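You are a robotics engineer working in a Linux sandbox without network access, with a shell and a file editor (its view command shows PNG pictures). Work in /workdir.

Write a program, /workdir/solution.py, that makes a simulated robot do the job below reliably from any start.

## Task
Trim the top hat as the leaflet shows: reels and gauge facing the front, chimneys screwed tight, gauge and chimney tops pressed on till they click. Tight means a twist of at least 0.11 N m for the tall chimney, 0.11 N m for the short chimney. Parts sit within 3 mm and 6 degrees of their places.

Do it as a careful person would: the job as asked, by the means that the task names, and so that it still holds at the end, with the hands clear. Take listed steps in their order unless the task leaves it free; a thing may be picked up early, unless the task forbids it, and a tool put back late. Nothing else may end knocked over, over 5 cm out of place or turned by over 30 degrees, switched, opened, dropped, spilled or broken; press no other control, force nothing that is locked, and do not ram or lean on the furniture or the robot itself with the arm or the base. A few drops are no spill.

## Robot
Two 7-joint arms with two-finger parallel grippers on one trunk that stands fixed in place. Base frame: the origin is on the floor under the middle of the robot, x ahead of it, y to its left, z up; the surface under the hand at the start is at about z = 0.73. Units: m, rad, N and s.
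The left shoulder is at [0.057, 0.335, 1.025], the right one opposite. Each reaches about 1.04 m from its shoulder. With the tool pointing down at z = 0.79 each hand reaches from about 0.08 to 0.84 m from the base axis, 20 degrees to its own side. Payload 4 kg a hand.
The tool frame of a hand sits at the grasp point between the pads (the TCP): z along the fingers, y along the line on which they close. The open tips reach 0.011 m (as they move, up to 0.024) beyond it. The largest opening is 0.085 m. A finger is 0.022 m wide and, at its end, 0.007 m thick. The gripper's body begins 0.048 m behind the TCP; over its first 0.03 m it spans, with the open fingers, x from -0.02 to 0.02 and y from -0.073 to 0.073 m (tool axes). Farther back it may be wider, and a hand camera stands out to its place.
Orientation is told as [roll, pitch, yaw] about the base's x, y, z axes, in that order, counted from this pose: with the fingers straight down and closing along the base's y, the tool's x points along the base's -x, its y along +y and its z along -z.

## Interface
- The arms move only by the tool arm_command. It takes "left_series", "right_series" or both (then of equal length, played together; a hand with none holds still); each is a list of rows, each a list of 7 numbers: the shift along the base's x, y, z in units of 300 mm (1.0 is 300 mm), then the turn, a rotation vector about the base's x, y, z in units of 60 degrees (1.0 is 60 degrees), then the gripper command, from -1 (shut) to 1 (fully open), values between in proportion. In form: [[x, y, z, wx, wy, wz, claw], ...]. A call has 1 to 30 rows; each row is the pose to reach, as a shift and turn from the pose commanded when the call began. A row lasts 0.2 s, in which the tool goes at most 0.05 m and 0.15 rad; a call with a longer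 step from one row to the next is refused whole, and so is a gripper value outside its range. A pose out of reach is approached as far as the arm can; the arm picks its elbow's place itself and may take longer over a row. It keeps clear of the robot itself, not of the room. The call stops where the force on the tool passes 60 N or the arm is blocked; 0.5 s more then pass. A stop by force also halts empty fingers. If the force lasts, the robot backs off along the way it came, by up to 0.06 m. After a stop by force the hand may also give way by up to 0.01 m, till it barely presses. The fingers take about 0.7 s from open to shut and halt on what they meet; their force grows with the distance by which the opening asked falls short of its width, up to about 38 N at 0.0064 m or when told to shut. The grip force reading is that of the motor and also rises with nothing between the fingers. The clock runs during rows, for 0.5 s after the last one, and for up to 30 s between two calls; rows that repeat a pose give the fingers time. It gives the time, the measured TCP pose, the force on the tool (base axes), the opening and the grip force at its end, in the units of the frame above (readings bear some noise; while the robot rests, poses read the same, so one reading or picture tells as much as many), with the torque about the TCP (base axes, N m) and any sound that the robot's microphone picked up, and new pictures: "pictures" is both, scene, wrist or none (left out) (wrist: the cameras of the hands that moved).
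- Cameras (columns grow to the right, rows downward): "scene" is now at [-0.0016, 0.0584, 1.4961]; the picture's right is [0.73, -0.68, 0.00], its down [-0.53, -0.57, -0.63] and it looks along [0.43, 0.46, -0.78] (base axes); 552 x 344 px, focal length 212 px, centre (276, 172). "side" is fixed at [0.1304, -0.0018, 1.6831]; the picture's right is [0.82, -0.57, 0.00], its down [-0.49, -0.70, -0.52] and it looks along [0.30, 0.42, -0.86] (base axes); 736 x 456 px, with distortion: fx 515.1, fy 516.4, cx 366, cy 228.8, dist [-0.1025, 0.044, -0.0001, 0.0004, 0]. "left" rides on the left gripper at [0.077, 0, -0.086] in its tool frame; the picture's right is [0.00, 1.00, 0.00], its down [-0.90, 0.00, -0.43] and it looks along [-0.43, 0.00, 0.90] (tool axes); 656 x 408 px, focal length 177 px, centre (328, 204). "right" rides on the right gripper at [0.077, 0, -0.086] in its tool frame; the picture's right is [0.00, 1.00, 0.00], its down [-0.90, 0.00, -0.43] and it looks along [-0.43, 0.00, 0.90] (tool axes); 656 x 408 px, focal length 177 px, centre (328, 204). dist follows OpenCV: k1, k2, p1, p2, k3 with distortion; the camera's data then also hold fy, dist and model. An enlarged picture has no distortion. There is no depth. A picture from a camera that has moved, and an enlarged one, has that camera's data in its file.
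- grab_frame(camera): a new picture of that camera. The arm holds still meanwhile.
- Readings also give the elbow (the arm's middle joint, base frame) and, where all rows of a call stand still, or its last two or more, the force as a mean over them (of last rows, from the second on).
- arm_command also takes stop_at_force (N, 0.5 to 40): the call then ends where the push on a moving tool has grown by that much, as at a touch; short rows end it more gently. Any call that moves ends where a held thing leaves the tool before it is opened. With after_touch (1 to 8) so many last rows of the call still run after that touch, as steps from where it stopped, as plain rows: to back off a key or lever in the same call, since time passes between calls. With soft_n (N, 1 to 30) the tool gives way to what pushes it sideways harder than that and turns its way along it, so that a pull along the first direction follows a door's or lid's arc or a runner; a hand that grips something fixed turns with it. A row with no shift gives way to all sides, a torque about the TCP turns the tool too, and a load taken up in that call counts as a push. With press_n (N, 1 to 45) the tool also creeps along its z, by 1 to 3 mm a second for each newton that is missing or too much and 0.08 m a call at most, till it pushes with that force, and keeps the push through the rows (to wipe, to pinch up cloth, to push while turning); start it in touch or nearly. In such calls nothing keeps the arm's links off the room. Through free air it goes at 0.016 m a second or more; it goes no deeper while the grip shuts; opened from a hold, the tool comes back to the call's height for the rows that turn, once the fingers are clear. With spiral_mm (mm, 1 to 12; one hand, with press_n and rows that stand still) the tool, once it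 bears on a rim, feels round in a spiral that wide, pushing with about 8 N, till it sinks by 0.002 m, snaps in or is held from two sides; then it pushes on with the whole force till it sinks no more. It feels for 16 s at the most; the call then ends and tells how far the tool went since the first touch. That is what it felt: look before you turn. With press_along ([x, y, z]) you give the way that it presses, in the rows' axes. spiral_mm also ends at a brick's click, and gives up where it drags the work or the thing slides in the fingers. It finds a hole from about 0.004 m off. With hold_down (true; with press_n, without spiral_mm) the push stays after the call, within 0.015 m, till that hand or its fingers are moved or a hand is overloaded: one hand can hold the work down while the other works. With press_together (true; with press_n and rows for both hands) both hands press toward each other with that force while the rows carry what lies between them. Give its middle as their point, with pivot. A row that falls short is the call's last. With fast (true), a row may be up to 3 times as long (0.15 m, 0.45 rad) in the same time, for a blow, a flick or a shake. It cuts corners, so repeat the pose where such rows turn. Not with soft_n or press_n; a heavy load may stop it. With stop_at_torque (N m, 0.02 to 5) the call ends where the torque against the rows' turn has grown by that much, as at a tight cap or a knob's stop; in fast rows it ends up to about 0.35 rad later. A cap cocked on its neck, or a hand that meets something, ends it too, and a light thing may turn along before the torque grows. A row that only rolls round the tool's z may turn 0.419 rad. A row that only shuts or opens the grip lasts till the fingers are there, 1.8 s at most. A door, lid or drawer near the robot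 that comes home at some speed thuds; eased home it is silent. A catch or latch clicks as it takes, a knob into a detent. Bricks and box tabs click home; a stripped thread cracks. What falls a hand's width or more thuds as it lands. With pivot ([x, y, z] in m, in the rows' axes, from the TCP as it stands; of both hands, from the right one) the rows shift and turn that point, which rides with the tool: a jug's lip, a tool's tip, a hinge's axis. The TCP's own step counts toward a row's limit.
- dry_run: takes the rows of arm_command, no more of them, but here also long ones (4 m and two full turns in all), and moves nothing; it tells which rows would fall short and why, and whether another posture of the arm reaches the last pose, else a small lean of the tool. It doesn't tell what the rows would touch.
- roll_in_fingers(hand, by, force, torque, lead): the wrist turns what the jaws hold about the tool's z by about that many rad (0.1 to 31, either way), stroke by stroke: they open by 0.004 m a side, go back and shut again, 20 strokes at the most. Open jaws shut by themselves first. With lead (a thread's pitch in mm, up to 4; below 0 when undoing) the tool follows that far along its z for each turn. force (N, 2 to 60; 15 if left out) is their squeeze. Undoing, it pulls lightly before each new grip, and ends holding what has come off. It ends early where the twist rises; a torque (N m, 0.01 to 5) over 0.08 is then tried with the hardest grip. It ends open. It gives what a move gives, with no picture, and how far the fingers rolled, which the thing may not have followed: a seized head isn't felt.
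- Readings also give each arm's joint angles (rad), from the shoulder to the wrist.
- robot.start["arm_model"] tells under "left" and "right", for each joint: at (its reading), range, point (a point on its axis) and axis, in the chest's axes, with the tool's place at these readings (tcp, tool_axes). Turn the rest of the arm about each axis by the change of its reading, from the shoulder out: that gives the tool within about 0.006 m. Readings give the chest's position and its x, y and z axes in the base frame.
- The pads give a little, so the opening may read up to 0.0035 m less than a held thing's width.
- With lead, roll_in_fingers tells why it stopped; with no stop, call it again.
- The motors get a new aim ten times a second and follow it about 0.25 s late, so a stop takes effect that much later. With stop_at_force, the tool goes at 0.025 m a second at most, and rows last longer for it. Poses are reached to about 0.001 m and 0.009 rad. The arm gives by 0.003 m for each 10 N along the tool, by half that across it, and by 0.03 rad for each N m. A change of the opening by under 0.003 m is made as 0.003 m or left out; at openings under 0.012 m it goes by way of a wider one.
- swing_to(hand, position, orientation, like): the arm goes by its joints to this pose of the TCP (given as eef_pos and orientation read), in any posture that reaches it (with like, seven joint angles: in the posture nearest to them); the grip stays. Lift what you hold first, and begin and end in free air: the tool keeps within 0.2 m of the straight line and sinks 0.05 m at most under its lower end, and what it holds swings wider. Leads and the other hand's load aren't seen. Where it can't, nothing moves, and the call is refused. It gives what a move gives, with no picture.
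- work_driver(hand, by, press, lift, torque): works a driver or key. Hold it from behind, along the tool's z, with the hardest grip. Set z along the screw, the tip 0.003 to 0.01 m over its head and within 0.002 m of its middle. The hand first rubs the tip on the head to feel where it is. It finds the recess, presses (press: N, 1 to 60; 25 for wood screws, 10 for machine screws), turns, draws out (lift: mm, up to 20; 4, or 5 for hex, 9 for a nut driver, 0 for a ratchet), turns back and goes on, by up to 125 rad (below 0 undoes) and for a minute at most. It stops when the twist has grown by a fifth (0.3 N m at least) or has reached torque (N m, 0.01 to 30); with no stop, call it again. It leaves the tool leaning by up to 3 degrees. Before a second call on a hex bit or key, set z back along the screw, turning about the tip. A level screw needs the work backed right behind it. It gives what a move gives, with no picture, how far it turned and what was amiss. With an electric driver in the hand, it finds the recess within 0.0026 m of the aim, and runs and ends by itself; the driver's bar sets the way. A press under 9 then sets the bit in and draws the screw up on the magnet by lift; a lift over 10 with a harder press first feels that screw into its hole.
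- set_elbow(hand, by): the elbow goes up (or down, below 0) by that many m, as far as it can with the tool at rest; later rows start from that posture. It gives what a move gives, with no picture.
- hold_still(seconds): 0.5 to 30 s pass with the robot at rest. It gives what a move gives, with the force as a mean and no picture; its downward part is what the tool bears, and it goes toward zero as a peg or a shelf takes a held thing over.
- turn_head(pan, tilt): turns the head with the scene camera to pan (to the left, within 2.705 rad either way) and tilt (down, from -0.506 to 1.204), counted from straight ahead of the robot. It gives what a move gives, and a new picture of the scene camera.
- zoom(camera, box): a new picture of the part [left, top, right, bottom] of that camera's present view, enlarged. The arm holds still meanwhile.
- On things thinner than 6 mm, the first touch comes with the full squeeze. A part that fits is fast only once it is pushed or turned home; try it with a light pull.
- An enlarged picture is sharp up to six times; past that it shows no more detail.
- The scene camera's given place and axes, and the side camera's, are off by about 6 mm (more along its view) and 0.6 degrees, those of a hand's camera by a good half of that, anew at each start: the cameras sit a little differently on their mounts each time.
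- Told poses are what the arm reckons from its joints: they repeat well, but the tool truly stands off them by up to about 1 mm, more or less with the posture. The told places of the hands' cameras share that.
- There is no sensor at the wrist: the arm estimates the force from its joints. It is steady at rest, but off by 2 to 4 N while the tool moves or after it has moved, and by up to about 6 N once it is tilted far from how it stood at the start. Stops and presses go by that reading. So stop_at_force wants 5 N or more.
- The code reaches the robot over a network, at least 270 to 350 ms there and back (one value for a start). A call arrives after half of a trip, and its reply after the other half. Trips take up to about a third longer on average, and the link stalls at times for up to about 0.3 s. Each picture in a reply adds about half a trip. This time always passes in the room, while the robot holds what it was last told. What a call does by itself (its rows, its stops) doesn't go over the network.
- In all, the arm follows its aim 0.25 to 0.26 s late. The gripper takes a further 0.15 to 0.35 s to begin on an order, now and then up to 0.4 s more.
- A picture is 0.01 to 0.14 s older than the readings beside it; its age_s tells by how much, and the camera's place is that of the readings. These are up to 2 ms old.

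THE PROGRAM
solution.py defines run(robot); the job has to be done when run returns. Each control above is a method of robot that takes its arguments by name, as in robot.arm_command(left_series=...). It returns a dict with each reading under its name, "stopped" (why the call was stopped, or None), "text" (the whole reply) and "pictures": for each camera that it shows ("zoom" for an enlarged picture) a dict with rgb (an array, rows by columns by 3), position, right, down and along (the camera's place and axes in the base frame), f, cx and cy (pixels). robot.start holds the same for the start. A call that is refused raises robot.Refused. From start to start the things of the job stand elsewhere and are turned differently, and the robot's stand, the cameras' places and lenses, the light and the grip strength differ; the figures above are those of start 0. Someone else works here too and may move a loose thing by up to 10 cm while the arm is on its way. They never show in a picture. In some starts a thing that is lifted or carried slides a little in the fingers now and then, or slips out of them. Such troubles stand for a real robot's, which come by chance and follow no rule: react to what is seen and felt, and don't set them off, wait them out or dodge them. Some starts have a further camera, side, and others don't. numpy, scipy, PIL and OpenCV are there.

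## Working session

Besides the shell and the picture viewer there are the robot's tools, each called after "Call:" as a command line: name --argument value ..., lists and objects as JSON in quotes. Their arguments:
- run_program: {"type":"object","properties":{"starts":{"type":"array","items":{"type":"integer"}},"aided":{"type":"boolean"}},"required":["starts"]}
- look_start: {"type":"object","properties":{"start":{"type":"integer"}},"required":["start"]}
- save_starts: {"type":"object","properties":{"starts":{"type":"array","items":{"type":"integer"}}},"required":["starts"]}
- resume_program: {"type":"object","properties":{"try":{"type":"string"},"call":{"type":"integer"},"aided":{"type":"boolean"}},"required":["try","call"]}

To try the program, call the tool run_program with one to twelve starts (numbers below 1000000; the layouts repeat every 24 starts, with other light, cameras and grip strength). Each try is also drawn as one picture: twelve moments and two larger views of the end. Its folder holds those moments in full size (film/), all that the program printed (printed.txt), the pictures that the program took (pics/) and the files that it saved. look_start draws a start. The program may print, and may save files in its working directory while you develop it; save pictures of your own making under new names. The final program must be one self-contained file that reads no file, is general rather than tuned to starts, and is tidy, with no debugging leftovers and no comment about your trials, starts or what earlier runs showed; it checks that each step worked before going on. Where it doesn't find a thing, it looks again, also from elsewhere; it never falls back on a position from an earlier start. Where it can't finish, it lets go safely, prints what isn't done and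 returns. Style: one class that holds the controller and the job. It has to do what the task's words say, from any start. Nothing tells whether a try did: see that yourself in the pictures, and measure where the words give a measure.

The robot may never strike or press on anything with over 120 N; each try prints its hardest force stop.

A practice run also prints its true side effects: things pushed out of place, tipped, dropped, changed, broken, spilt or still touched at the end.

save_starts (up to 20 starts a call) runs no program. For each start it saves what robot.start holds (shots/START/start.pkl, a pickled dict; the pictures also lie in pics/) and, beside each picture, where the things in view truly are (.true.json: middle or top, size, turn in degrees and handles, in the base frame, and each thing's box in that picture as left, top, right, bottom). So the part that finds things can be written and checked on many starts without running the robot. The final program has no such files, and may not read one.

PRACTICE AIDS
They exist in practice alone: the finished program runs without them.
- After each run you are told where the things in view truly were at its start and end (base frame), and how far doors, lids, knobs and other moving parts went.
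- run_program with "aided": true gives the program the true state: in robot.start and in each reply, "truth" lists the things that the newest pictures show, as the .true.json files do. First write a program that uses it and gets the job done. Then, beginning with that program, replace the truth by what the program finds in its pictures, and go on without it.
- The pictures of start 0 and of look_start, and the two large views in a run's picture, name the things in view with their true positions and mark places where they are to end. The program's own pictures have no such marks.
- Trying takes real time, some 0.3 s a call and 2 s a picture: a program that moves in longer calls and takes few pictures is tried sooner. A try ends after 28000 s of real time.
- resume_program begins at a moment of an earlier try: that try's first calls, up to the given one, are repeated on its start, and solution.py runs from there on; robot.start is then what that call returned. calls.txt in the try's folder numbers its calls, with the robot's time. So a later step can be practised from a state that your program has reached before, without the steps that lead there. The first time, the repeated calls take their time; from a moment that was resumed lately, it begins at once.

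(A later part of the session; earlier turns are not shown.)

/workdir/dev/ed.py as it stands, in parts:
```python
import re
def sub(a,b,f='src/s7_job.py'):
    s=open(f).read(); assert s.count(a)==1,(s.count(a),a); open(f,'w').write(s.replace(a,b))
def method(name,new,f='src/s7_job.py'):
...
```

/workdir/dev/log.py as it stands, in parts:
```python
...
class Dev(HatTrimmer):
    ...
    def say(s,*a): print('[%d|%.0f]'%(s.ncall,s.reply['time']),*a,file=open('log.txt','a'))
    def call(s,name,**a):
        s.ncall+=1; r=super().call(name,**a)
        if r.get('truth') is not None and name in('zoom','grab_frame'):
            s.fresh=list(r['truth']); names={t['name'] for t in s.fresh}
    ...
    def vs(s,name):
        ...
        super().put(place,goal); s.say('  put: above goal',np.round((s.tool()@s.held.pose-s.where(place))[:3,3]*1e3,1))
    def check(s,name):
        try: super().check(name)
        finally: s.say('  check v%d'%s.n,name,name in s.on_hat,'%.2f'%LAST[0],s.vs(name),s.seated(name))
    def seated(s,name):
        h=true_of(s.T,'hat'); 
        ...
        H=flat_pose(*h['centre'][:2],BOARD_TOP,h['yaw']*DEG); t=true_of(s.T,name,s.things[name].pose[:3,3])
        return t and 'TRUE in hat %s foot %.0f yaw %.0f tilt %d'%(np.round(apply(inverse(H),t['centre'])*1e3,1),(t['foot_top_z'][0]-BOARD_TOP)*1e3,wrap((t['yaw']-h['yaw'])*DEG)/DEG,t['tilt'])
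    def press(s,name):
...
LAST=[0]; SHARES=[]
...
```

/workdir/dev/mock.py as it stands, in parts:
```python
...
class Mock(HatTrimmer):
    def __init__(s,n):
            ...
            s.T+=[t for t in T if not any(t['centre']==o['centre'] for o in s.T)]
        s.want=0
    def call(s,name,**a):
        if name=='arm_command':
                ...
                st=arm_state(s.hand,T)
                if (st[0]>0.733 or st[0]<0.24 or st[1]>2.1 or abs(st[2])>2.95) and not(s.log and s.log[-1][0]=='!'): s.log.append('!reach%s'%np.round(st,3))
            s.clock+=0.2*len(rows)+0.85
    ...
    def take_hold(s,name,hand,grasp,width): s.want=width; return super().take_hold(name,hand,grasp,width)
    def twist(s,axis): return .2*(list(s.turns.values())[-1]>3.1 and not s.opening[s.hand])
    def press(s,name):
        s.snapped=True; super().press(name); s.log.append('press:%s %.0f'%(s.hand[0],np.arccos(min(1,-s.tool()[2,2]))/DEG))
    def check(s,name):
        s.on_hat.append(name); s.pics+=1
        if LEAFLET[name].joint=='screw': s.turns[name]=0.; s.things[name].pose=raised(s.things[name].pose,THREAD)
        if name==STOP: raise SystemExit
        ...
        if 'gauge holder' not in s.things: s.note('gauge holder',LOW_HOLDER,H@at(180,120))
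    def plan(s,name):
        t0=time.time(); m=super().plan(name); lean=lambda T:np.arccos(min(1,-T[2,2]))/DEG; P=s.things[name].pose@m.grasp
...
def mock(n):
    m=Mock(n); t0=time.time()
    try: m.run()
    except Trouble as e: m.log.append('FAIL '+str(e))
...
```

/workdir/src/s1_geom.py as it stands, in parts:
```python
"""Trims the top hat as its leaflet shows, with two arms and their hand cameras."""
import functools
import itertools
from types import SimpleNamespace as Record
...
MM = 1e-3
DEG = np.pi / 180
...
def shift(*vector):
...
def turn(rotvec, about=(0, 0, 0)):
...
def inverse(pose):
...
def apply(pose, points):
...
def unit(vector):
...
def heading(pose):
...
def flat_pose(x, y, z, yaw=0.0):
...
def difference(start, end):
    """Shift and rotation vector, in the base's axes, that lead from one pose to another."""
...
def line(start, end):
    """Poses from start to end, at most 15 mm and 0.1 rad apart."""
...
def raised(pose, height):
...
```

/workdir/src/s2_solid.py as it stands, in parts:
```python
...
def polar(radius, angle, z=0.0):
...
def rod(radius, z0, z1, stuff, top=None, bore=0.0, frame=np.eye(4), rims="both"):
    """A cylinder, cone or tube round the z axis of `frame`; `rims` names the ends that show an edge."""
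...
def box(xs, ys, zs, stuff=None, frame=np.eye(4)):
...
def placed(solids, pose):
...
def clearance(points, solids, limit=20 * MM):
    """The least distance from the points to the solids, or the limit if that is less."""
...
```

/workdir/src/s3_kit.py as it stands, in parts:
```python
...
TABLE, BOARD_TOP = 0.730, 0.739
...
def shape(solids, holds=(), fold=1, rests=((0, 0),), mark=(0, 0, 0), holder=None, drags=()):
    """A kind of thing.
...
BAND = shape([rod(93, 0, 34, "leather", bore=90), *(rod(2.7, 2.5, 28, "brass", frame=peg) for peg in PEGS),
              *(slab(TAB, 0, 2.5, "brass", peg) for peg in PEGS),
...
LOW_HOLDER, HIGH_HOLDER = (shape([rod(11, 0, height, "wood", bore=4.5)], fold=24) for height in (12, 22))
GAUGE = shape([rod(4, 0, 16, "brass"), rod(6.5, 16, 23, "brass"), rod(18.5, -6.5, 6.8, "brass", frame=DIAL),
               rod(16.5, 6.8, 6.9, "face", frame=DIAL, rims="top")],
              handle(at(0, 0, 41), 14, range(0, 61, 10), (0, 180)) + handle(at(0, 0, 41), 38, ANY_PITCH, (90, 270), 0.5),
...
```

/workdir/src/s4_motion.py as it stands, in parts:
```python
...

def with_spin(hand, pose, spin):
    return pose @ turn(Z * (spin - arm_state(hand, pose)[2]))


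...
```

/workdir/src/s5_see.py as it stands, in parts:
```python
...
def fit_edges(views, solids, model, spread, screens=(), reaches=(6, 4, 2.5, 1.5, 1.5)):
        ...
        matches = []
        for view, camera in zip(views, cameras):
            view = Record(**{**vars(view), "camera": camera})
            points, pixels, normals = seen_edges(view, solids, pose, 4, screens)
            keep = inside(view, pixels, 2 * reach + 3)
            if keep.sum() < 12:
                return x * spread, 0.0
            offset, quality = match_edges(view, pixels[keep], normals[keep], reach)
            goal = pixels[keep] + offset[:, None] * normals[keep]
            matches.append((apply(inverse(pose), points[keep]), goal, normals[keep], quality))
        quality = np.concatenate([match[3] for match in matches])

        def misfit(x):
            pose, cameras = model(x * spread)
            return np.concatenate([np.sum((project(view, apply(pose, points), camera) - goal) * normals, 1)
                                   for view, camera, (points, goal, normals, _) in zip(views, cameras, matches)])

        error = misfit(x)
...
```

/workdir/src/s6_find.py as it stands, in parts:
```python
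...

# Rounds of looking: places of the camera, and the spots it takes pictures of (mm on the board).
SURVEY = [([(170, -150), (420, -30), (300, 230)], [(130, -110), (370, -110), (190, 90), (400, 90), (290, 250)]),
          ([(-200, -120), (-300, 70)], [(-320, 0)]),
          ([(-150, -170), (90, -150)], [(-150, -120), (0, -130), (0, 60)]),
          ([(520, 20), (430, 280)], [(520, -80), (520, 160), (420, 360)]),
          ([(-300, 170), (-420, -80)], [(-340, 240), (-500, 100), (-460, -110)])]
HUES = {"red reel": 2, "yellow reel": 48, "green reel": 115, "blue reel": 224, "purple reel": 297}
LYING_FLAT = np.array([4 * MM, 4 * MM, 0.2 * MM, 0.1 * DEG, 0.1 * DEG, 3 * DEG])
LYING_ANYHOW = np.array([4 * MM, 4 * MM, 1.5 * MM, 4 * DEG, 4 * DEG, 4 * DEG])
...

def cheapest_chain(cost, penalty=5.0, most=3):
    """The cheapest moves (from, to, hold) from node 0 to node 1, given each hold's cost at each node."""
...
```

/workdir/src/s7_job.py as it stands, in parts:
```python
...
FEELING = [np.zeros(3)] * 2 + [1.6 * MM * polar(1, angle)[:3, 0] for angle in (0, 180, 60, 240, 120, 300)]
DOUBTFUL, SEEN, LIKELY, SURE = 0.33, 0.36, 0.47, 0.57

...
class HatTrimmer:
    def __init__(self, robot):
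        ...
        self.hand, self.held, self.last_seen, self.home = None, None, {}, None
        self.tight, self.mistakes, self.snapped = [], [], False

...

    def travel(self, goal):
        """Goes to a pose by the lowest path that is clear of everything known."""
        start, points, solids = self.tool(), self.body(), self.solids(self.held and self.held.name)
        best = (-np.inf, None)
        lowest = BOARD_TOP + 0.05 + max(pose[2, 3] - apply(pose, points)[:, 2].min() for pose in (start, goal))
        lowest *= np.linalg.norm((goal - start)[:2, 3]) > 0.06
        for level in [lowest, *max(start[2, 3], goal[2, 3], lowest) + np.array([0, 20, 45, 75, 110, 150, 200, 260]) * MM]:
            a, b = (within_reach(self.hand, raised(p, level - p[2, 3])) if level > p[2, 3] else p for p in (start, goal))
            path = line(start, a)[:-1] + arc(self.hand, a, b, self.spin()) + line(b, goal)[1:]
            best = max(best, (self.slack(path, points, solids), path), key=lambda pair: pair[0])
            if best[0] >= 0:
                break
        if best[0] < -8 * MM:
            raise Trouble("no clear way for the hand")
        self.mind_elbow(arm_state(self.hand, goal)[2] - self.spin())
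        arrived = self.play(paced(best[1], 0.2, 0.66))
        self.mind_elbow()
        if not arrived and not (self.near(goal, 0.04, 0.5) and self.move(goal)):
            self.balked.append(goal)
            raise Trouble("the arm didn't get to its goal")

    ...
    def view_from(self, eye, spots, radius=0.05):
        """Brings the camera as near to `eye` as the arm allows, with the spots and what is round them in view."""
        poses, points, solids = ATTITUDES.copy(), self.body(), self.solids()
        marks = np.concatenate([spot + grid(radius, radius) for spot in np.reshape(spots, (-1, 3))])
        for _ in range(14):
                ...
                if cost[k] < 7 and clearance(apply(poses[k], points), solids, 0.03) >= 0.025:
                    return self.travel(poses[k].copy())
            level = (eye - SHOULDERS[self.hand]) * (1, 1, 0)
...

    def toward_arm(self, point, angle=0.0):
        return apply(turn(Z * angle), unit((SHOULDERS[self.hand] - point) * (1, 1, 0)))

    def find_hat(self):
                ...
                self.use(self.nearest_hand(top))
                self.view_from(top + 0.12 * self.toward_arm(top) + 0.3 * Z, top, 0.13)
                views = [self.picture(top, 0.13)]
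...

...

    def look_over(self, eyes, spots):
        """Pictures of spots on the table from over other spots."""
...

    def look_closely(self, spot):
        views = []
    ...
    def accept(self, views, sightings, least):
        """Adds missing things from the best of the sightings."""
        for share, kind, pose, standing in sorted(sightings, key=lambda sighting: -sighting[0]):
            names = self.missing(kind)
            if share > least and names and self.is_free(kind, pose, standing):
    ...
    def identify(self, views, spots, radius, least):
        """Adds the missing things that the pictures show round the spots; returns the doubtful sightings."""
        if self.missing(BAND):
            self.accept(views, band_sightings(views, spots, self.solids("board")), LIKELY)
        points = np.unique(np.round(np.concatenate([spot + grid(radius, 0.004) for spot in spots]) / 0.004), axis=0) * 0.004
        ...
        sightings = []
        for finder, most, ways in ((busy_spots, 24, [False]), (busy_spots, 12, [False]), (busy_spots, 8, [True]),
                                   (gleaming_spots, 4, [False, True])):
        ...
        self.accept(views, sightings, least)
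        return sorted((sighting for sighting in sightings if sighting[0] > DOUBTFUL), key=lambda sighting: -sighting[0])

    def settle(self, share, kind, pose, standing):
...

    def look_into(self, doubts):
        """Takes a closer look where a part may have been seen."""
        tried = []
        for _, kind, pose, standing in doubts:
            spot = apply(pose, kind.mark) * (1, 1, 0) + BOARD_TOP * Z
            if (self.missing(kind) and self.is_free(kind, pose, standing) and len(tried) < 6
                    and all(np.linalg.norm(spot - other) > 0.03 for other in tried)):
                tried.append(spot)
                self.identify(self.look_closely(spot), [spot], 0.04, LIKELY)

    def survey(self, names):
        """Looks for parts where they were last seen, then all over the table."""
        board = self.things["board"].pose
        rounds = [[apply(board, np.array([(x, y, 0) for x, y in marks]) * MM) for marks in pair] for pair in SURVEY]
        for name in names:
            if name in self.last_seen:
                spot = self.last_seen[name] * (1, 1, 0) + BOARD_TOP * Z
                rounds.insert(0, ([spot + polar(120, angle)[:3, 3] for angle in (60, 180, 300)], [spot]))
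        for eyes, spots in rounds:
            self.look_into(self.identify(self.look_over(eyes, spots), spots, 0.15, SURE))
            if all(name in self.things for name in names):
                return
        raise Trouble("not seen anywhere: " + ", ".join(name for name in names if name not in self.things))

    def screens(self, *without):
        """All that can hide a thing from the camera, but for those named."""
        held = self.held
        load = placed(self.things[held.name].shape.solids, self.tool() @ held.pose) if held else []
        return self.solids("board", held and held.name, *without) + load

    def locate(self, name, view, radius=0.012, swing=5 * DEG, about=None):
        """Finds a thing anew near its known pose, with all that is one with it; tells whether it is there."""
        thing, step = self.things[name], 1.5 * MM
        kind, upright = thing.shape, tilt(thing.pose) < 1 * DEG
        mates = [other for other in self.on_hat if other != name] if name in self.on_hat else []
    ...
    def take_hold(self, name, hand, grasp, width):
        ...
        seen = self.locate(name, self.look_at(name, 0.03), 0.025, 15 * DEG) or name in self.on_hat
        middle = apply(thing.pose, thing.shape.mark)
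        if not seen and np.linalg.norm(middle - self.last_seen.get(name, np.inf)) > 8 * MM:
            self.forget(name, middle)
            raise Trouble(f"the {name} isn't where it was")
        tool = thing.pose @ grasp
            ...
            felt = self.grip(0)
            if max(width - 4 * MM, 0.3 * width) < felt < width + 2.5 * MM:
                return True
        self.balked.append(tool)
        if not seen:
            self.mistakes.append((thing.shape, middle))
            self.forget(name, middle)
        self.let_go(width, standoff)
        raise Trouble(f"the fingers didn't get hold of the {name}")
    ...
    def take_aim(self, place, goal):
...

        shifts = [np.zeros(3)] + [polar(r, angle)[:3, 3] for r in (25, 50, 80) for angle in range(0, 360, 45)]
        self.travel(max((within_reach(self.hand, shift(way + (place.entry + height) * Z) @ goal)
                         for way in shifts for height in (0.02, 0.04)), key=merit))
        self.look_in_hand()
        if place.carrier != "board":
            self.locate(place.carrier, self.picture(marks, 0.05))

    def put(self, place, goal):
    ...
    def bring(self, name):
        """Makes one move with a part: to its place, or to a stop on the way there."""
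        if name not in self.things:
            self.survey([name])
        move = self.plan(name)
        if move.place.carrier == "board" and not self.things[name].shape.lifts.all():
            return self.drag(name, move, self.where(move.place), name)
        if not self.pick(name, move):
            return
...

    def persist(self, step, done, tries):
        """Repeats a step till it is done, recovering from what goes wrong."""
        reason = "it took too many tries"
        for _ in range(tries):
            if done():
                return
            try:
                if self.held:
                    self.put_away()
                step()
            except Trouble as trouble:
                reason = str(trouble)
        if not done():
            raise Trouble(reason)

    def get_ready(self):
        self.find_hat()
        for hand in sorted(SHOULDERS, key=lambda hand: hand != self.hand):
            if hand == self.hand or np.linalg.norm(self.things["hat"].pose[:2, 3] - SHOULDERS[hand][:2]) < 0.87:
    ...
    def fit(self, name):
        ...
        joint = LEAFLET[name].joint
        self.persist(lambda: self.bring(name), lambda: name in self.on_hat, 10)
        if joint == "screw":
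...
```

```bash
cd /workdir; cat > /tmp/e.py <<'E'
exec(open('/workdir/dev/ed.py').read())
S3,S5,S6='src/s3_kit.py','src/s5_see.py','src/s6_find.py'
sub('''GAUGE = shape([rod(4, 0, 16, "brass"), rod(6.5, 16, 23, "brass"), rod(18.5, -6.5, 6.8, "brass", frame=DIAL),
               rod(16.5, 6.8, 6.9, "face", frame=DIAL, rims="top")],''','''GAUGE = shape([rod(4, 0, 16, "brass"), rod(6.5, 16, 23, "brass"), rod(19, -5.7, 5.7, "brass", frame=DIAL, rims="none"),
               rod(17.7, -7, 7, "brass", frame=DIAL)],''',S3)
sub('''        for view, camera in zip(views, cameras):
            view = Record(**{**vars(view), "camera": camera})
            points, pixels, normals = seen_edges(view, solids, pose, 4, screens)
            keep = inside(view, pixels, 2 * reach + 3)
            if keep.sum() < 12:
                return x * spread, 0.0
            offset, quality = match_edges(view, pixels[keep], normals[keep], reach)
            goal = pixels[keep] + offset[:, None] * normals[keep]
            matches.append((apply(inverse(pose), points[keep]), goal, normals[keep], quality))
        quality = np.concatenate([match[3] for match in matches])

        def misfit(x):
            pose, cameras = model(x * spread)
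            return np.concatenate([np.sum((project(view, apply(pose, points), camera) - goal) * normals, 1)
                                   for view, camera, (points, goal, normals, _) in zip(views, cameras, matches)])
''','''        for k, camera in enumerate(cameras):
            view = Record(**{**vars(views[k]), "camera": camera})
            points, pixels, normals = seen_edges(view, solids, pose, 4, screens)
            keep = inside(view, pixels, 2 * reach + 3)
            if keep.sum() >= 12:
                offset, quality = match_edges(view, pixels[keep], normals[keep], reach)
                goal = pixels[keep] + offset[:, None] * normals[keep]
                matches.append((k, apply(inverse(pose), points[keep]), goal, normals[keep], quality))
        if not matches:
            return x * spread, 0.0
        quality = np.concatenate([match[-1] for match in matches])

        def misfit(x):
            pose, cameras = model(x * spread)
            return np.concatenate([np.sum((project(views[k], apply(pose, points), cameras[k]) - goal) * normals, 1)
                                   for k, points, goal, normals, _ in matches])
''',S5)
sub('''# Rounds of looking: places of the camera, and the spots it takes pictures of (mm on the board).
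SURVEY = [([(170, -150), (420, -30), (300, 230)], [(130, -110), (370, -110), (190, 90), (400, 90), (290, 250)]),
          ([(-200, -120), (-300, 70)], [(-320, 0)]),
          ([(-150, -170), (90, -150)], [(-150, -120), (0, -130), (0, 60)]),
          ([(520, 20), (430, 280)], [(520, -80), (520, 160), (420, 360)]),
          ([(-300, 170), (-420, -80)], [(-340, 240), (-500, 100), (-460, -110)])]
''','''# Rounds of looking: places of the camera, and the spots it takes pictures of (mm on the board).
SURVEY = [([(170, -150), (420, -30), (300, 230)], [(130, -110), (370, -110), (190, 90), (400, 90), (290, 250)]),
          ([(-200, -120), (-300, 70)], [(-320, 0)])]
# Patches of the table that are searched one by one for what is still missing then.
PATCHES = [(290, -150), (60, -160), (310, 240), (420, 0), (230, 30), (-160, -150), (-380, -120), (-320, 200),
           (520, -130), (520, 200), (0, 60), (330, 420), (-520, 60), (-330, 400)]
HEADROOM = box((-2000, 2000), (-2000, 2000), (0, 865))
''',S6)
sub('''    def travel(self, goal):
        """Goes to a pose by the lowest path that is clear of everything known."""
        start, points, solids = self.tool(), self.body(), self.solids(self.held and self.held.name)
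''','''    def travel(self, goal, *barriers):
        """Goes to a pose by the lowest path that is clear of everything known."""
        start, points, solids = self.tool(), self.body(), [*self.solids(self.held and self.held.name), *barriers]
''')
sub('''poses, points, solids = ATTITUDES.copy(), self.body(), self.solids()
''','''poses, points, solids = ATTITUDES.copy(), self.body(), [*self.solids(), HEADROOM]
''')
sub('''return self.travel(poses[k].copy())''','''return self.travel(poses[k].copy(), HEADROOM)''')
sub('''self.tight, self.mistakes, self.snapped = [], [], False''','''self.tight, self.mistakes, self.examined, self.snapped = [], [], [], False''')
method('look_over','''
    def look_over(self, spots, eyes, height, margin):
        """Pictures of spots on the table from over other spots."""
        views = []
        for eye in eyes:
            near = [spot for spot in spots if np.linalg.norm(spot - eye) < 0.34]
            with contextlib.suppress(Trouble):
                self.use(self.nearest_hand(np.mean(spots, 0)))
                self.view_from(eye + height * Z, near, 0.6 * margin)
                views += [self.picture(spot + 0.015 * Z, margin) for spot in near]
        return views

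    def beside(self, spot):
        """Two spots from over which the nearer arm gets differing views of a spot."""
        hand = self.nearest_hand(spot)
        return [spot + 0.11 * toward_arm(hand, spot, angle) for angle in (-1.2, 1.2)]
''')
method('look_closely','')
method('toward_arm','')
s=open('src/s7_job.py').read().replace('self.toward_arm(top)','toward_arm(self.hand, top)'); open('src/s7_job.py','w').write(s)
sub('''def with_spin(''','''def toward_arm(hand, point, angle=0.0):
    """The level direction from a point to the hand's shoulder, turned by an angle."""
    return apply(turn(Z * angle), unit((SHOULDERS[hand] - point) * (1, 1, 0)))


def with_spin(''','src/s4_motion.py')
sub('import functools\n','import contextlib\nimport functools\n','src/s1_geom.py')
sub('''(busy_spots, 12, [False]), (busy_spots, 8, [True]),''','''(busy_spots, 12, [False]), (busy_spots, 10, [True]),''')
sub('''        return sorted((sighting for sighting in sightings if sighting[0] > DOUBTFUL), key=lambda sighting: -sighting[0])
''','''        return [sighting for sighting in best_first(sightings) if sighting[0] > DOUBTFUL]
''')
sub('''in sorted(sightings, key=lambda sighting: -sighting[0]):
            names''','''in best_first(sightings):
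            names''')
sub('''def cheapest_chain(''','''def best_first(sightings):
    return sorted(sightings, key=lambda sighting: -sighting[0])


def cheapest_chain(''',S6)
method('look_into','''
    def look_into(self, doubts):
        """Takes a closer look where a part may have been seen; returns the sightings that are still in doubt."""
        left, limit = [], len(self.examined) + 5
        for _, kind, pose, standing in doubts:
            spot = apply(pose, kind.mark) * (1, 1, 0) + BOARD_TOP * Z
            if (self.missing(kind) and self.is_free(kind, pose, standing) and len(self.examined) < limit
                    and all(np.linalg.norm(spot - other) > 0.03 for other in self.examined)):
                self.examined.append(spot)
                left += self.identify(self.look_over([spot], self.beside(spot), 0.24, 0.08), [spot], 0.04, LIKELY)
        return left
''')
method('survey','''
    def survey(self, names):
        """Looks for parts where they were last seen, then all over the table; doubtful sightings count last."""
        def on_board(marks):
            return apply(self.things["board"].pose, np.array([(x, y, 0) for x, y in marks]) * MM)

        lost = [self.last_seen[name] * (1, 1, 0) + BOARD_TOP * Z for name in names if name in self.last_seen]
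        rounds = [([spot], [spot + polar(120, angle)[:3, 3] for angle in (60, 180, 300)]) for spot in lost]
        rounds += [(on_board(spots), on_board(eyes)) for eyes, spots in SURVEY]
        rounds += [([spot], self.beside(spot)) for spot in on_board(PATCHES)]
        doubts, self.examined = [], []
        for spots, eyes in rounds:
            views, known = self.look_over(spots, eyes, 0.3, 0.14), 0
            while known < len(self.things):
                sightings, known = self.identify(views, spots, 0.15, SURE), len(self.things)
                doubts += self.look_into(sightings)
                if all(name in self.things for name in names):
                    return
        self.accept([], [sighting for sighting in doubts if len(sighting[1].grasps)], SEEN)
''')
sub('''        if self.missing(BAND):
            self.accept(views, band''','''        if not views:
            return []
        if self.missing(BAND):
            self.accept(views, band''')
sub('''        if name not in self.things:
            self.survey([name])
''','''        if name not in self.things:
            self.survey([name])
        if name not in self.things:
            self.mistakes = []
            raise Trouble(f"the {name} is nowhere to be seen")
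''')
sub('''        thing, step = self.things[name], 1.5 * MM
''','''        thing, step = self.things[name], max(1.5 * MM, radius / 25)
''')
sub('''        if place.carrier != "board":
            self.locate(place.carrier, self.picture(marks, 0.05))
''','''        if place.carrier != "board" and not self.locate(place.carrier, self.picture(marks, 0.05)):
            self.locate("hat", self.look_at("plate" if "plate" in self.on_hat else "hat", 0.25), 0.11, 20 * DEG)
''')
method('check','''
    def seating(self, name):
        """Looks at a part's place: how the part lies there (None if it isn't to be seen), and whether that is right."""
        place = LEAFLET[name]
        view, kind, screens = self.look_at(name, 0.04), place.shape, self.screens(name)
        self.locate(place.carrier, view, 0.006, 3 * DEG)
        target = raised(self.where(place), THREAD * (place.joint == "screw"))
        seats = turned(target, target[:3, 3], 12 * DEG * (kind.fold <= 2), kind.solids, 1.5 * MM)
        perches = [raised(target, height) for height in np.arange(place.entry, 8 * MM, -4 * MM)]
        fits = [fit_pose([view], kind.solids, target, SEATED, screens),
                track([view], kind.solids, seats, 3 * MM, 1.5 * MM, SEATED, screens),
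                track([view], kind.solids, perches, 6 * MM, 1.5 * MM, LYING_ANYHOW, screens)]
        shares = [max(share, evidence([view], kind, pose, share, screens)) for pose, share in fits]
        if max(shares) < SEEN:
            return None, False
        best = np.argmax(np.subtract(shares, (0, 0.05, 0.2)))
        pose = fits[best][0]
        if best == 2 or abs(difference(target, pose)[1][2]) * (kind.fold <= 2) > 4 * DEG:
            return pose, False
        return flat_pose(*pose[:2, 3], target[2, 3], heading(pose)) if kind is BAND or kind is PLATE else target, True

    def check(self, name):
        """Makes sure that a part that was let go sits at its place; if so it now belongs to the hat."""
        thing = self.things[name]
        pose, right = self.seating(name)
        if not right:
            spot = apply(thing.pose, thing.shape.mark)
            self.view_from(spot + 0.13 * toward_arm(self.hand, spot, 0.7) + 0.17 * Z, spot)
            pose, right = self.seating(name)
        if pose is None:
            self.forget(name, thing.pose[:3, 3])
            raise Trouble(f"the {name} isn't on the hat")
        thing.pose = pose
        if not right:
            raise Trouble(f"the {name} doesn't sit right")
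        self.on_hat.append(name)
''')
method('run','''
    def withdraw(self):
        """Sets down what is held and takes the hand clear of the hat."""
        with contextlib.suppress(Trouble):
            if self.held:
                self.put_away()
        with contextlib.suppress(Trouble):
            if self.hand:
                self.park()

    def run(self):
        try:
            self.trim()
        except Trouble as trouble:
            print(f"Stopped: {trouble}.")
        self.withdraw()
        undone = [name for name in LEAFLET if name not in self.done]
        print("Not done: " + ", ".join(undone) + "." if undone else "The hat is trimmed.")
''')
E
python3 /tmp/e.py; grep -n "toward_arm\|look_closely\|look_over" src/*.py dev/log.py; sed -n 70,100p dev/mock.py
```

```text
src/s4_motion.py:81:def toward_arm(hand, point, angle=0.0):
src/s7_job.py:222:                self.view_from(top + 0.12 * toward_arm(self.hand, top) + 0.3 * Z, top, 0.13)
src/s7_job.py:238:        azimuth = np.arctan2(*toward_arm(self.hand, top)[1::-1])
src/s7_job.py:268:    def look_over(self, spots, eyes, height, margin):
src/s7_job.py:282:        return [spot + 0.11 * toward_arm(hand, spot, angle) for angle in (-1.2, 1.2)]
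src/s7_job.py:355:                left += self.identify(self.look_over([spot], self.beside(spot), 0.24, 0.08), [spot], 0.04, LIKELY)
src/s7_job.py:369:            views, known = self.look_over(spots, eyes, 0.3, 0.14), 0
src/s7_job.py:684:            self.view_from(spot + 0.13 * toward_arm(self.hand, spot, 0.7) + 0.17 * Z, spot)
dev/log.py:79:    def look_over(s,eyes,spots):
dev/log.py:80:        n=s.n; r=super().look_over(eyes,spots); s.say('round',n+1,s.n,s.hand); return r
dev/log.py:81:    def look_closely(s,spot):
dev/log.py:82:        n=s.n; r=super().look_closely(spot); s.say('close',n+1,s.n,np.round(apply(inverse(s.things['board'].pose),spot)*1e3),s.missing()); return r
    except SystemExit: pass
    print(n,'cpu %.0f sim %.0f pics %d'%(time.time()-t0,m.clock,m.pics),', '.join(m.log),flush=True)
if __name__=='__main__':
  if sys.argv[1]=='band':
    STOP='band'
    for n in map(int,sys.argv[2:]):
        for BYAW in (0,90,180,270): mock(n)
  else:
    for n in map(int,sys.argv[1:]): mock(n)
```

```bash
cd /workdir; cat > /tmp/e.py <<'E'
exec(open('/workdir/dev/ed.py').read())
sub('''        middle = apply(thing.pose, thing.shape.mark)
        if not seen and np.linalg.norm(middle - self.last_seen.get(name, np.inf)) > 8 * MM:
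''','''        middle = apply(thing.pose, thing.shape.mark)
        found_twice = np.linalg.norm(middle - self.last_seen.get(name, np.inf)) < 8 * MM
        if not seen and not found_twice:
''')
sub('''            if max(width - 4 * MM, 0.3 * width) < felt < width + 2.5 * MM:
                return True
        self.balked.append(tool)
        if not seen:
            self.mistakes.append((thing.shape, middle))
            self.forget(name, middle)
''','''            if max(width - 4 * MM, 0.3 * width) < felt < width + 2.5 * MM:
                return True
            if name not in self.on_hat:
                self.mistakes += [(thing.shape, middle)] * bool(found_twice)
                self.forget(name, middle)
        self.balked.append(tool)
''')
method('persist','''
    def persist(self, step, done, tries):
        """Repeats a step till it is done, recovering from what goes wrong unless that keeps coming back."""
        troubles = []
        for _ in range(tries):
            if done():
                return
            try:
                if self.held:
                    self.put_away()
                step()
            except Trouble as trouble:
                troubles.append(str(trouble))
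                if troubles.count(str(trouble)) > 3:
                    raise
        if not done():
            raise Trouble(troubles[-1] if troubles else "a step took too many tries")
''')
sub('lambda: name in self.on_hat, 10)','lambda: name in self.on_hat, 14)')
L='dev/log.py'
sub('''    def look_over(s,eyes,spots):
        n=s.n; r=super().look_over(eyes,spots); s.say('round',n+1,s.n,s.hand); return r
    def look_closely(s,spot):
        n=s.n; r=super().look_closely(spot); s.say('close',n+1,s.n,np.round(apply(inverse(s.things['board'].pose),spot)*1e3),s.missing()); return r
''','''    def look_over(s,spots,eyes,height,margin):
        n=s.n; r=super().look_over(spots,eyes,height,margin); s.say('round' if height>0.27 else 'close',n+1,s.n,s.hand,np.round(apply(inverse(s.things['board'].pose),spots[0])*1e3)[:2],s.missing()[:5]); return r
''',L)
sub('''    def check(s,name):
        try: super().check(name)
        finally: s.say('  check v%d'%s.n,name,name in s.on_hat,'%.2f'%LAST[0],s.vs(name),s.seated(name))
''','''    def seating(s,name):
        r=super().seating(name); s.say('  seating v%d'%s.n,name,r[1],*['%.2f'%x for x in SHARES[-3:]],s.seated(name)); return r
''',L)
sub("np.round(apply(inverse(H),t['centre'])*1e3,1)","np.round(apply(inverse(H),t['centre'])*1e3).astype(int)",L)
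M='dev/mock.py'
s=open(M).read()
s=s.replace("    def twist(s,axis): return .2*(list(s.turns.values())[-1]>3.1 and not s.opening[s.hand])\n","    def roll_tight(s,tool,sweep): return True\n").replace("s.turns[name]=0.; ","")
s=s.replace("    def call(s,name,**a):\n","    def call(s,name,**a):\n        s.reply['stopped']=None\n")
s=s.replace("try: m.run()","try: m.trim(); m.park()")
open(M,'w').write(s)
E
python3 /tmp/e.py; export OMP_NUM_THREADS=1; nproc; time (seq 0 11 | xargs -P 4 -n 1 python3 dev/mock.py)
```

```text
1Traceback (most recent call last):
  File "/workdir/dev/mock.py", line 79, in <module>
    for n in map(int,sys.argv[1:]): mock(n)
                                    ~~~~^^^
  File "/workdir/dev/mock.py", line 69, in mock
    try: m.trim(); m.park()
         ~~~~~~^^
  File "/workdir/src/s7_job.py", line 886, in trim
    self.get_ready()
    ~~~~~~~~~~~~~~^^
  File "/workdir/dev/mock.py", line 51, in get_ready
    s.use(s.nearest_hand(top)); s.view_from(top+0.12*s.toward_arm(top)+0.3*Z,top)
                                                     ^^^^^^^^^^^^
AttributeError: 'Mock' object has no attribute 'toward_arm'
Traceback (most recent call last):
  File "/workdir/dev/mock.py", line 79, in <module>
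    for n in map(int,sys.argv[1:]): mock(n)
                                    ~~~~^^^
  File "/workdir/dev/mock.py", line 69, in mock
    try: m.trim(); m.park()
         ~~~~~~^^
  File "/workdir/src/s7_job.py", line 886, in trim
    self.get_ready()
    ~~~~~~~~~~~~~~^^
  File "/workdir/dev/mock.py", line 51, in get_ready
    s.use(s.nearest_hand(top)); s.view_from(top+0.12*s.toward_arm(top)+0.3*Z,top)
                                                     ^^^^^^^^^^^^
AttributeError: 'Mock' object has no attribute 'toward_arm'
Traceback (most recent call last):
  File "/workdir/dev/mock.py", line 79, in <module>
    for n in map(int,sys.argv[1:]): mock(n)
                                    ~~~~^^^
  File "/workdir/dev/mock.py", line 69, in mock
    try: m.trim(); m.park()
         ~~~~~~^^
  File "/workdir/src/s7_job.py", line 886, in trim
    self.get_ready()
    ~~~~~~~~~~~~~~^^
  File "/workdir/dev/mock.py", line 51, in get_ready
    s.use(s.nearest_hand(top)); s.view_from(top+0.12*s.toward_arm(top)+0.3*Z,top)
                                                     ^^^^^^^^^^^^
AttributeError: 'Mock' object has no attribute 'toward_arm'
Traceback (most recent call last):
  File "/workdir/dev/mock.py", line 79, in <module>
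    for n in map(int,sys.argv[1:]): mock(n)
                                    ~~~~^^^
  File "/workdir/dev/mock.py", line 69, in mock
    try: m.trim(); m.park()
         ~~~~~~^^
  File "/workdir/src/s7_job.py", line 886, in trim
    self.get_ready()
    ~~~~~~~~~~~~~~^^
  File "/workdir/dev/mock.py", line 51, in get_ready
    s.use(s.nearest_hand(top)); s.view_from(top+0.12*s.toward_arm(top)+0.3*Z,top)
                                                     ^^^^^^^^^^^^
AttributeError: 'Mock' object has no attribute 'toward_arm'
Traceback (most recent call last):
  File "/workdir/dev/mock.py", line 79, in <module>
    for n in map(int,sys.argv[1:]): mock(n)
                                    ~~~~^^^
  File "/workdir/dev/mock.py", line 69, in mock
    try: m.trim(); m.park()
         ~~~~~~^^
  File "/workdir/src/s7_job.py", line 886, in trim
    self.get_ready()
    ~~~~~~~~~~~~~~^^
  File "/workdir/dev/mock.py", line 51, in get_ready
    s.use(s.nearest_hand(top)); s.view_from(top+0.12*s.toward_arm(top)+0.3*Z,top)
                                                     ^^^^^^^^^^^^
AttributeError: 'Mock' object has no attribute 'toward_arm'
Traceback (most recent call last):
  File "/workdir/dev/mock.py", line 79, in <module>
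    for n in map(int,sys.argv[1:]): mock(n)
                                    ~~~~^^^
  File "/workdir/dev/mock.py", line 69, in mock
    try: m.trim(); m.park()
         ~~~~~~^^
  File "/workdir/src/s7_job.py", line 886, in trim
    self.get_ready()
    ~~~~~~~~~~~~~~^^
  File "/workdir/dev/mock.py", line 51, in get_ready
    s.use(s.nearest_hand(top)); s.view_from(top+0.12*s.toward_arm(top)+0.3*Z,top)
                                                     ^^^^^^^^^^^^
AttributeError: 'Mock' object has no attribute 'toward_arm'
Traceback (most recent call last):
  File "/workdir/dev/mock.py", line 79, in <module>
    for n in map(int,sys.argv[1:]): mock(n)
                                    ~~~~^^^
  File "/workdir/dev/mock.py", line 69, in mock
    try: m.trim(); m.park()
         ~~~~~~^^
  File "/workdir/src/s7_job.py", line 886, in trim
    self.get_ready()
    ~~~~~~~~~~~~~~^^
  File "/workdir/dev/mock.py", line 51, in get_ready
    s.use(s.nearest_hand(top)); s.view_from(top+0.12*s.toward_arm(top)+0.3*Z,top)
                                                     ^^^^^^^^^^^^
AttributeError: 'Mock' object has no attribute 'toward_arm'
Traceback (most recent call last):
  File "/workdir/dev/mock.py", line 79, in <module>
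    for n in map(int,sys.argv[1:]): mock(n)
                                    ~~~~^^^
  File "/workdir/dev/mock.py", line 69, in mock
    try: m.trim(); m.park()
         ~~~~~~^^
  File "/workdir/src/s7_job.py", line 886, in trim
    self.get_ready()
    ~~~~~~~~~~~~~~^^
  File "/workdir/dev/mock.py", line 51, in get_ready
    s.use(s.nearest_hand(top)); s.view_from(top+0.12*s.toward_arm(top)+0.3*Z,top)
                                                     ^^^^^^^^^^^^
AttributeError: 'Mock' object has no attribute 'toward_arm'
Traceback (most recent call last):
  File "/workdir/dev/mock.py", line 79, in <module>
    for n in map(int,sys.argv[1:]): mock(n)
                                    ~~~~^^^
  File "/workdir/dev/mock.py", line 69, in mock
    try: m.trim(); m.park()
         ~~~~~~^^
  File "/workdir/src/s7_job.py", line 886, in trim
    self.get_ready()
    ~~~~~~~~~~~~~~^^
  File "/workdir/dev/mock.py", line 51, in get_ready
    s.use(s.nearest_hand(top)); s.view_from(top+0.12*s.toward_arm(top)+0.3*Z,top)
                                                     ^^^^^^^^^^^^
AttributeError: 'Mock' object has no attribute 'toward_arm'
Traceback (most recent call last):
  File "/workdir/dev/mock.py", line 79, in <module>
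    for n in map(int,sys.argv[1:]): mock(n)
                                    ~~~~^^^
  File "/workdir/dev/mock.py", line 69, in mock
    try: m.trim(); m.park()
         ~~~~~~^^
  File "/workdir/src/s7_job.py", line 886, in trim
    self.get_ready()
    ~~~~~~~~~~~~~~^^
  File "/workdir/dev/mock.py", line 51, in get_ready
    s.use(s.nearest_hand(top)); s.view_from(top+0.12*s.toward_arm(top)+0.3*Z,top)
                                                     ^^^^^^^^^^^^
AttributeError: 'Mock' object has no attribute 'toward_arm'
Traceback (most recent call last):
  File "/workdir/dev/mock.py", line 79, in <module>
    for n in map(int,sys.argv[1:]): mock(n)
                                    ~~~~^^^
  File "/workdir/dev/mock.py", line 69, in mock
    try: m.trim(); m.park()
         ~~~~~~^^
  File "/workdir/src/s7_job.py", line 886, in trim
    self.get_ready()
    ~~~~~~~~~~~~~~^^
  File "/workdir/dev/mock.py", line 51, in get_ready
    s.use(s.nearest_hand(top)); s.view_from(top+0.12*s.toward_arm(top)+0.3*Z,top)
                                                     ^^^^^^^^^^^^
AttributeError: 'Mock' object has no attribute 'toward_arm'
Traceback (most recent call last):
  File "/workdir/dev/mock.py", line 79, in <module>
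    for n in map(int,sys.argv[1:]): mock(n)
                                    ~~~~^^^
  File "/workdir/dev/mock.py", line 69, in mock
    try: m.trim(); m.park()
         ~~~~~~^^
  File "/workdir/src/s7_job.py", line 886, in trim
    self.get_ready()
    ~~~~~~~~~~~~~~^^
  File "/workdir/dev/mock.py", line 51, in get_ready
    s.use(s.nearest_hand(top)); s.view_from(top+0.12*s.toward_arm(top)+0.3*Z,top)
                                                     ^^^^^^^^^^^^
AttributeError: 'Mock' object has no attribute 'toward_arm'

real	0m4.276s
user	0m7.915s
sys	0m0.384s
```

```bash
cd /workdir; sed -i 's/s.toward_arm(top)/toward_arm(s.hand,top)/' dev/mock.py; export OMP_NUM_THREADS=1; python3 dev/mock.py 9 2>&1 | tail -5
```

```text
9 cpu 12 sim 394 pics 53 !reach[0.407 1.468 3.041], band:l 15/15(stop w57), band:l 20/20, redl:l 15/15, yell:l 15/15, grel:l 0/0, blul:l 0/0, purl:l 0/0, plae:l 0/0, shoy:l 0/0, screw:l 0 sw210 0s, taly:l 0/0, screw:l 0 sw210 0s, hat 0 0 1s, cone:l 15/15, FAIL no clear way for the hand
```

```bash
cd /workdir; cat > dev/c36.py <<'E'
exec(open('/workdir/dev/mock.py').read().split("if __name__")[0])
import traceback
_t=HatTrimmer.travel
def travel(s,goal,*b):
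    try: _t(s,goal,*b)
    except Trouble as e:
        H=inverse(s.things['board'].pose)
        print([f.name for f in traceback.extract_stack()][-4:],e,'from',np.round((H@s.tool())[:3,3]*1e3),np.round((H@s.tool())[:3,2],2),'to',np.round((H@goal)[:3,3]*1e3),np.round((H@goal)[:3,2],2),np.round((H@goal)[:3,0],2))
        for p in (s.tool(),goal,raised(goal,.03),raised(goal,.06),raised(goal,.1),raised(goal,.15),raised(goal,.2)):
            print('   ',{k:round(c*1e3) for k,t in s.things.items() if (c:=clearance(apply(p,s.body()),placed(t.shape.solids,t.pose)))<0.02})
        raise SystemExit
HatTrimmer.travel=travel
mock(int(sys.argv[1]))
E
OMP_NUM_THREADS=1 python3 dev/c36.py 9 2>&1 | tail -12
```

```text
['bring', 'put', 'take_aim', 'travel'] no clear way for the hand from [208. 279.  31.] [-0.19  0.18 -0.97] to [-53.  -6. 212.] [ 0.07  0.25 -0.97] [0.25 0.93 0.26]
    {'board': 12, 'leaflet': 4, 'cone': -2}
    {}
    {}
    {}
    {}
    {}
    {}
9 cpu 12 sim 394 pics 53 !reach[0.407 1.468 3.041], band:l 15/15(stop w57), band:l 20/20, redl:l 15/15, yell:l 15/15, grel:l 0/0, blul:l 0/0, purl:l 0/0, plae:l 0/0, shoy:l 0/0, screw:l 0 sw210 0s, taly:l 0/0, screw:l 0 sw210 0s, hat 0 0 1s, cone:l 15/15
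```

```bash
cd /workdir; cat > /tmp/e.py <<'E'
exec(open('/workdir/dev/ed.py').read())
sub('''        best = (-np.inf, None)
        lowest = BOARD_TOP + 0.05 + max(pose[2, 3] - apply(pose, points)[:, 2].min() for pose in (start, goal))
        lowest *= np.linalg.norm((goal - start)[:2, 3]) > 0.06
        for level in [lowest, *max(start[2, 3], goal[2, 3], lowest) + np.array([0, 20, 45, 75, 110, 150, 200, 260]) * MM]:
            a, b = (within_reach(self.hand, raised(p, level - p[2, 3])) if level > p[2, 3] else p for p in (start, goal))
            path = line(start, a)[:-1] + arc(self.hand, a, b, self.spin()) + line(b, goal)[1:]
            best = max(best, (self.slack(path, points, solids), path), key=lambda pair: pair[0])
            if best[0] >= 0:
                break
        if best[0] < -8 * MM:
            raise Trouble("no clear way for the hand")
        self.mind_elbow(arm_state(self.hand, goal)[2] - self.spin())
        arrived = self.play(paced(best[1], 0.2, 0.66))
''','''        lowest = BOARD_TOP + 0.05 + max(pose[2, 3] - apply(pose, points)[:, 2].min() for pose in (start, goal))
        lowest *= np.linalg.norm((goal - start)[:2, 3]) > 0.06
        levels = [lowest, *max(start[2, 3], goal[2, 3], lowest) + np.array([0, 20, 45, 75, 110, 150, 200, 260]) * MM]

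        def paths():
            for shifts, level in itertools.product((ASIDE[:1], ASIDE), levels):
                a, b = (self.climb(pose, level, shifts, points, solids) for pose in (start, goal))
                yield line(start, a)[:-1] + arc(self.hand, a, b, self.spin()) + line(b, goal)[1:]

        path, slack = first_clear(paths(), lambda path: self.slack(path, points, solids))
        if slack < -8 * MM:
            raise Trouble("no clear way for the hand")
        self.mind_elbow(arm_state(self.hand, goal)[2] - self.spin())
        arrived = self.play(paced(path, 0.2, 0.66))
''')
sub('''    def travel(self, goal, *barriers):''','''    def climb(self, pose, level, shifts, points, solids):
        """The pose lifted to a level, and drawn aside by one of the shifts if there is something over it."""
        if level <= pose[2, 3]:
            return pose
        tops = [within_reach(self.hand, shift(way + (level - pose[2, 3]) * Z) @ pose) for way in shifts]
        if len(tops) == 1:
            return tops[0]
        return first_clear(tops, lambda top: min(self.slack(line(pose, top), points, solids),
                                                 clearance(apply(top, points), solids) - 0.012))[0]

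    def travel(self, goal, *barriers):''')
sub('''        shifts = [np.zeros(3)] + [polar(r, angle)[:3, 3] for r in (25, 50, 80) for angle in range(0, 360, 45)]
''','')
sub('for way in shifts for height in (0.02, 0.04))','for way in ASIDE for height in (0.02, 0.04))')
sub('''DOUBTFUL, SEEN''','''ASIDE = [np.zeros(3)] + [polar(radius, angle)[:3, 3] for radius in (25, 50, 80) for angle in range(0, 360, 45)]
DOUBTFUL, SEEN''')
sub('''def cheapest_chain(''','''def first_clear(options, slack_of):
    """The first option with slack to spare, or else the one that lacks least; and its slack."""
    best = (None, -np.inf)
    for option in options:
        best = max(best, (option, slack_of(option)), key=lambda pair: pair[1])
        if best[1] >= 0:
            break
    return best


def cheapest_chain(''','src/s6_find.py')
M='dev/mock.py'
sub("s.want=0\n","s.want=0; s.first=True\n",M)
sub("if (st[0]>0.733","if s.things and (st[0]>0.733",M)
sub("    def plan(s,name):","""    def travel(s,goal,*b):
        t0=time.time(); super().travel(goal,*b)
        if time.time()-t0>2: s.log.append('travel %.0fs'%(time.time()-t0))
    def plan(s,name):""",M)
E
python3 /tmp/e.py; export OMP_NUM_THREADS=1; time (seq 0 11 | xargs -P 4 -n 1 python3 dev/mock.py 2>&1 | cut -c1-700)
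```

```text
0 cpu 26 sim 488 pics 77 band:l 15/15, redl:l 15/15, yell:l 15/15, grel:l 0/0, blul:l 0/0 2s, purl:l 0/0 2s, plae:l 0/0, shoy:l 0/0, screw:l 0 sw210 1s, taly:l 0/0, screw:l 0 sw210 1s, hat 0 0 2s, cone:l 0/0, press:l 0, ball:l 0/0, press:l 0, gaue:l 0/0, press:l 0, rigr:l 0/0, lefr:l 10/10v
2 cpu 29 sim 562 pics 85 band:l 20/20, redl:l 0/0 2s, yell:l 0/0 2s, grel:l 0/0 2s, blul:l 0/0 2s, purl:l 0/0 2s, plae:l 10/10, shoy:l 15/15, screw:l 15 sw135 0s, taly:l 15/15, screw:l 15 sw90 0s, hat 0 24 2s, cone:l 15/15, press:l 10, ball:l 15/15, press:l 10, gaue:l 15/15, press:l 10, rigr:r 20/20, lefr:r 0/0(stop w2), lefr:l 40/40
3 cpu 29 sim 586 pics 87 band:l 50/50(stop w3), band:l 20/20, redl:l 15/15, yell:l 0/0 2s, grel:l 0/0 2s, blul:l 0/0 2s, purl:l 0/0 2s, plae:l 10/10, shoy:l 15/15, screw:r 15 sw135 0s, taly:r 15/15, screw:r 30 sw105 0s, hat 0 24 2s, cone:r 15/15, press:r 20, ball:r 15/15, press:r 10, gaue:r 10/10, press:r 10, rigr:r 10/10, lefr:r 0/0(stop w2), lefr:l 40/40
1 cpu 32 sim 512 pics 80 band:l 20/20, redl:l 15/15, yell:l 15/15, grel:l 0/0, blul:l 15/15(stop w28) 7s, blul:l 0/0, purl:l 0/0 2s, plae:l 0/0, shoy:l 31/60v, screw:l 0 sw210 0s, taly:l 0/0, screw:l 0 sw210 1s, hat 0 0 3s, cone:l 0/0, press:l 0, ball:l 0/0, press:l 0, gaue:l 0/0, press:l 0, rigr:l 0/0, lefr:l 10/10v
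4 cpu 25 sim 572 pics 85 band:l 40/40, redl:l 30/30, yell:l 0/0 2s, grel:l 0/0, blul:l 0/0, purl:l 0/0 2s, plae:l 10/10, shoy:l 15/15, screw:l 30 sw105 0s, taly:l 30/30, screw:l 30 sw90 0s, hat 0 24 2s, cone:l 30/30, press:l 20, ball:l 15/15, press:l 20, gaue:l 30/30, press:l 10, rigr:r 30/30, lefr:r 0/0(stop w2), lefr:l 40/40
5 cpu 26 sim 575 pics 85 band:l 25/25, redl:l 15/15, yell:l 0/0 2s, grel:l 0/0, blul:l 0/0 2s, purl:l 0/0 2s, plae:r 20/20, shoy:r 15/15, screw:l 15 sw105 0s, taly:l 15/15, screw:l 30 sw105 0s, hat 0 24 2s, cone:l 15/15, press:l 20, ball:l 15/15, press:l 20, gaue:l 30/30, press:l 10, rigr:r 20/20, lefr:r 0/0(stop w2), lefr:l 40/40
6 cpu 27 sim 506 pics 79 band:l 20/20(stop w57) 2s, band:l 20/20, redl:l 0/0 2s, yell:l 15/15, grel:l 0/0, blul:l 0/0 2s, purl:l 0/0 2s, plae:l 0/0, shoy:l 0/0, screw:l 0 sw210 0s, taly:l 0/0, screw:l 0 sw210 1s, hat 0 0 3s, cone:l 17/45v, press:l 0, ball:l 15/15, press:l 0, gaue:l 0/0, press:l 0, rigr:l 0/0, lefr:l 10/10v
7 cpu 32 sim 533 pics 82 band:l 20/20(stop w57), band:l 15/15, redl:l 15/15, yell:l 15/15, grel:l 15/15, blul:l 15/15(stop w28) 7s, blul:l 0/0, purl:l 0/0 2s, plae:l 0/0, shoy:l 0/0, screw:l 0 sw210 0s, taly:l 0/0, screw:l 0 sw210 1s, hat 0 0 3s, cone:l 30/30, press:l 0, ball:l 0/0, press:l 0, gaue:l 0/0, press:l 0, rigr:l 0/0, lefr:l 10/10v
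8 cpu 31 sim 593 pics 90 band:l 30/30(stop w3), band:l 20/20, redl:l 15/15, yell:l 0/0 2s, grel:l 0/0, blul:l 0/0 2s, purl:l 0/0 2s, plae:l 10/10, shoy:l 1/1(stop w28) 4s, shoy:l 31/60v, screw:l 15 sw105 0s, taly:l 15/15, screw:l 30 sw105 0s, hat 0 24 1s, cone:l 15/15, press:l 20, ball:l 15/15, press:l 20, gaue:l 30/30, press:l 10, rigr:r 20/20, lefr:r 0/0(stop w2), lefr:l 40/40
10 cpu 28 sim 627 pics 87 band:l 40/40(stop w3), band:l 20/20, redl:l 15/15, yell:l 0/0 2s, grel:l 0/0, blul:l 0/0 2s, purl:l 0/0 2s, plae:r 20/20, !reach[0.724 2.122 2.006], shoy:r 15/15, screw:r 15 sw105 0s, taly:r 30/30, screw:r 30 sw75 0s, hat 0 24 2s, cone:l 30/30, press:l 20, ball:r 15/15, press:r 20, gaue:r 20/20, press:l 10, rigr:r 20/20, lefr:r 0/0(stop w2), lefr:l 40/40
11 cpu 24 sim 554 pics 84 band:l 20/20, redl:l 15/15, yell:l 15/15, grel:l 15/15, blul:l 15/15 2s, purl:l 0/0 2s, plae:l 0/0, shoy:l 34/60v, screw:l 0 sw210 1s, taly:l 0/0, screw:l 0 sw210 1s, hat 0 0 3s, cone:l 0/0, press:l 0, ball:l 0/0, press:l 0, gaue:l 15/15(stop w38) 2s, gaue:l 30/60v(stop w38), !reach[0.691 2.114 0.14 ], gaue:l 0/0, press:l 0, rigr:l 0/0, lefr:l 10/10
9 cpu 35 sim 505 pics 79 band:l 15/15(stop w57) 2s, band:l 20/20, redl:l 15/15, yell:l 15/15, grel:l 0/0, blul:l 0/0 2s, purl:l 0/0 2s, plae:l 0/0, shoy:l 0/0, screw:l 0 sw210 0s, taly:l 0/0, screw:l 0 sw210 1s, hat 0 0 3s, cone:l 15/15, travel 7s, travel 4s, press:l 0, ball:l 0/0, press:l 0, gaue:l 0/0, press:l 0, rigr:l 0/0, lefr:l 10/10v
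real	1m33.885s
user	3m4.498s
sys	0m0.756s
```

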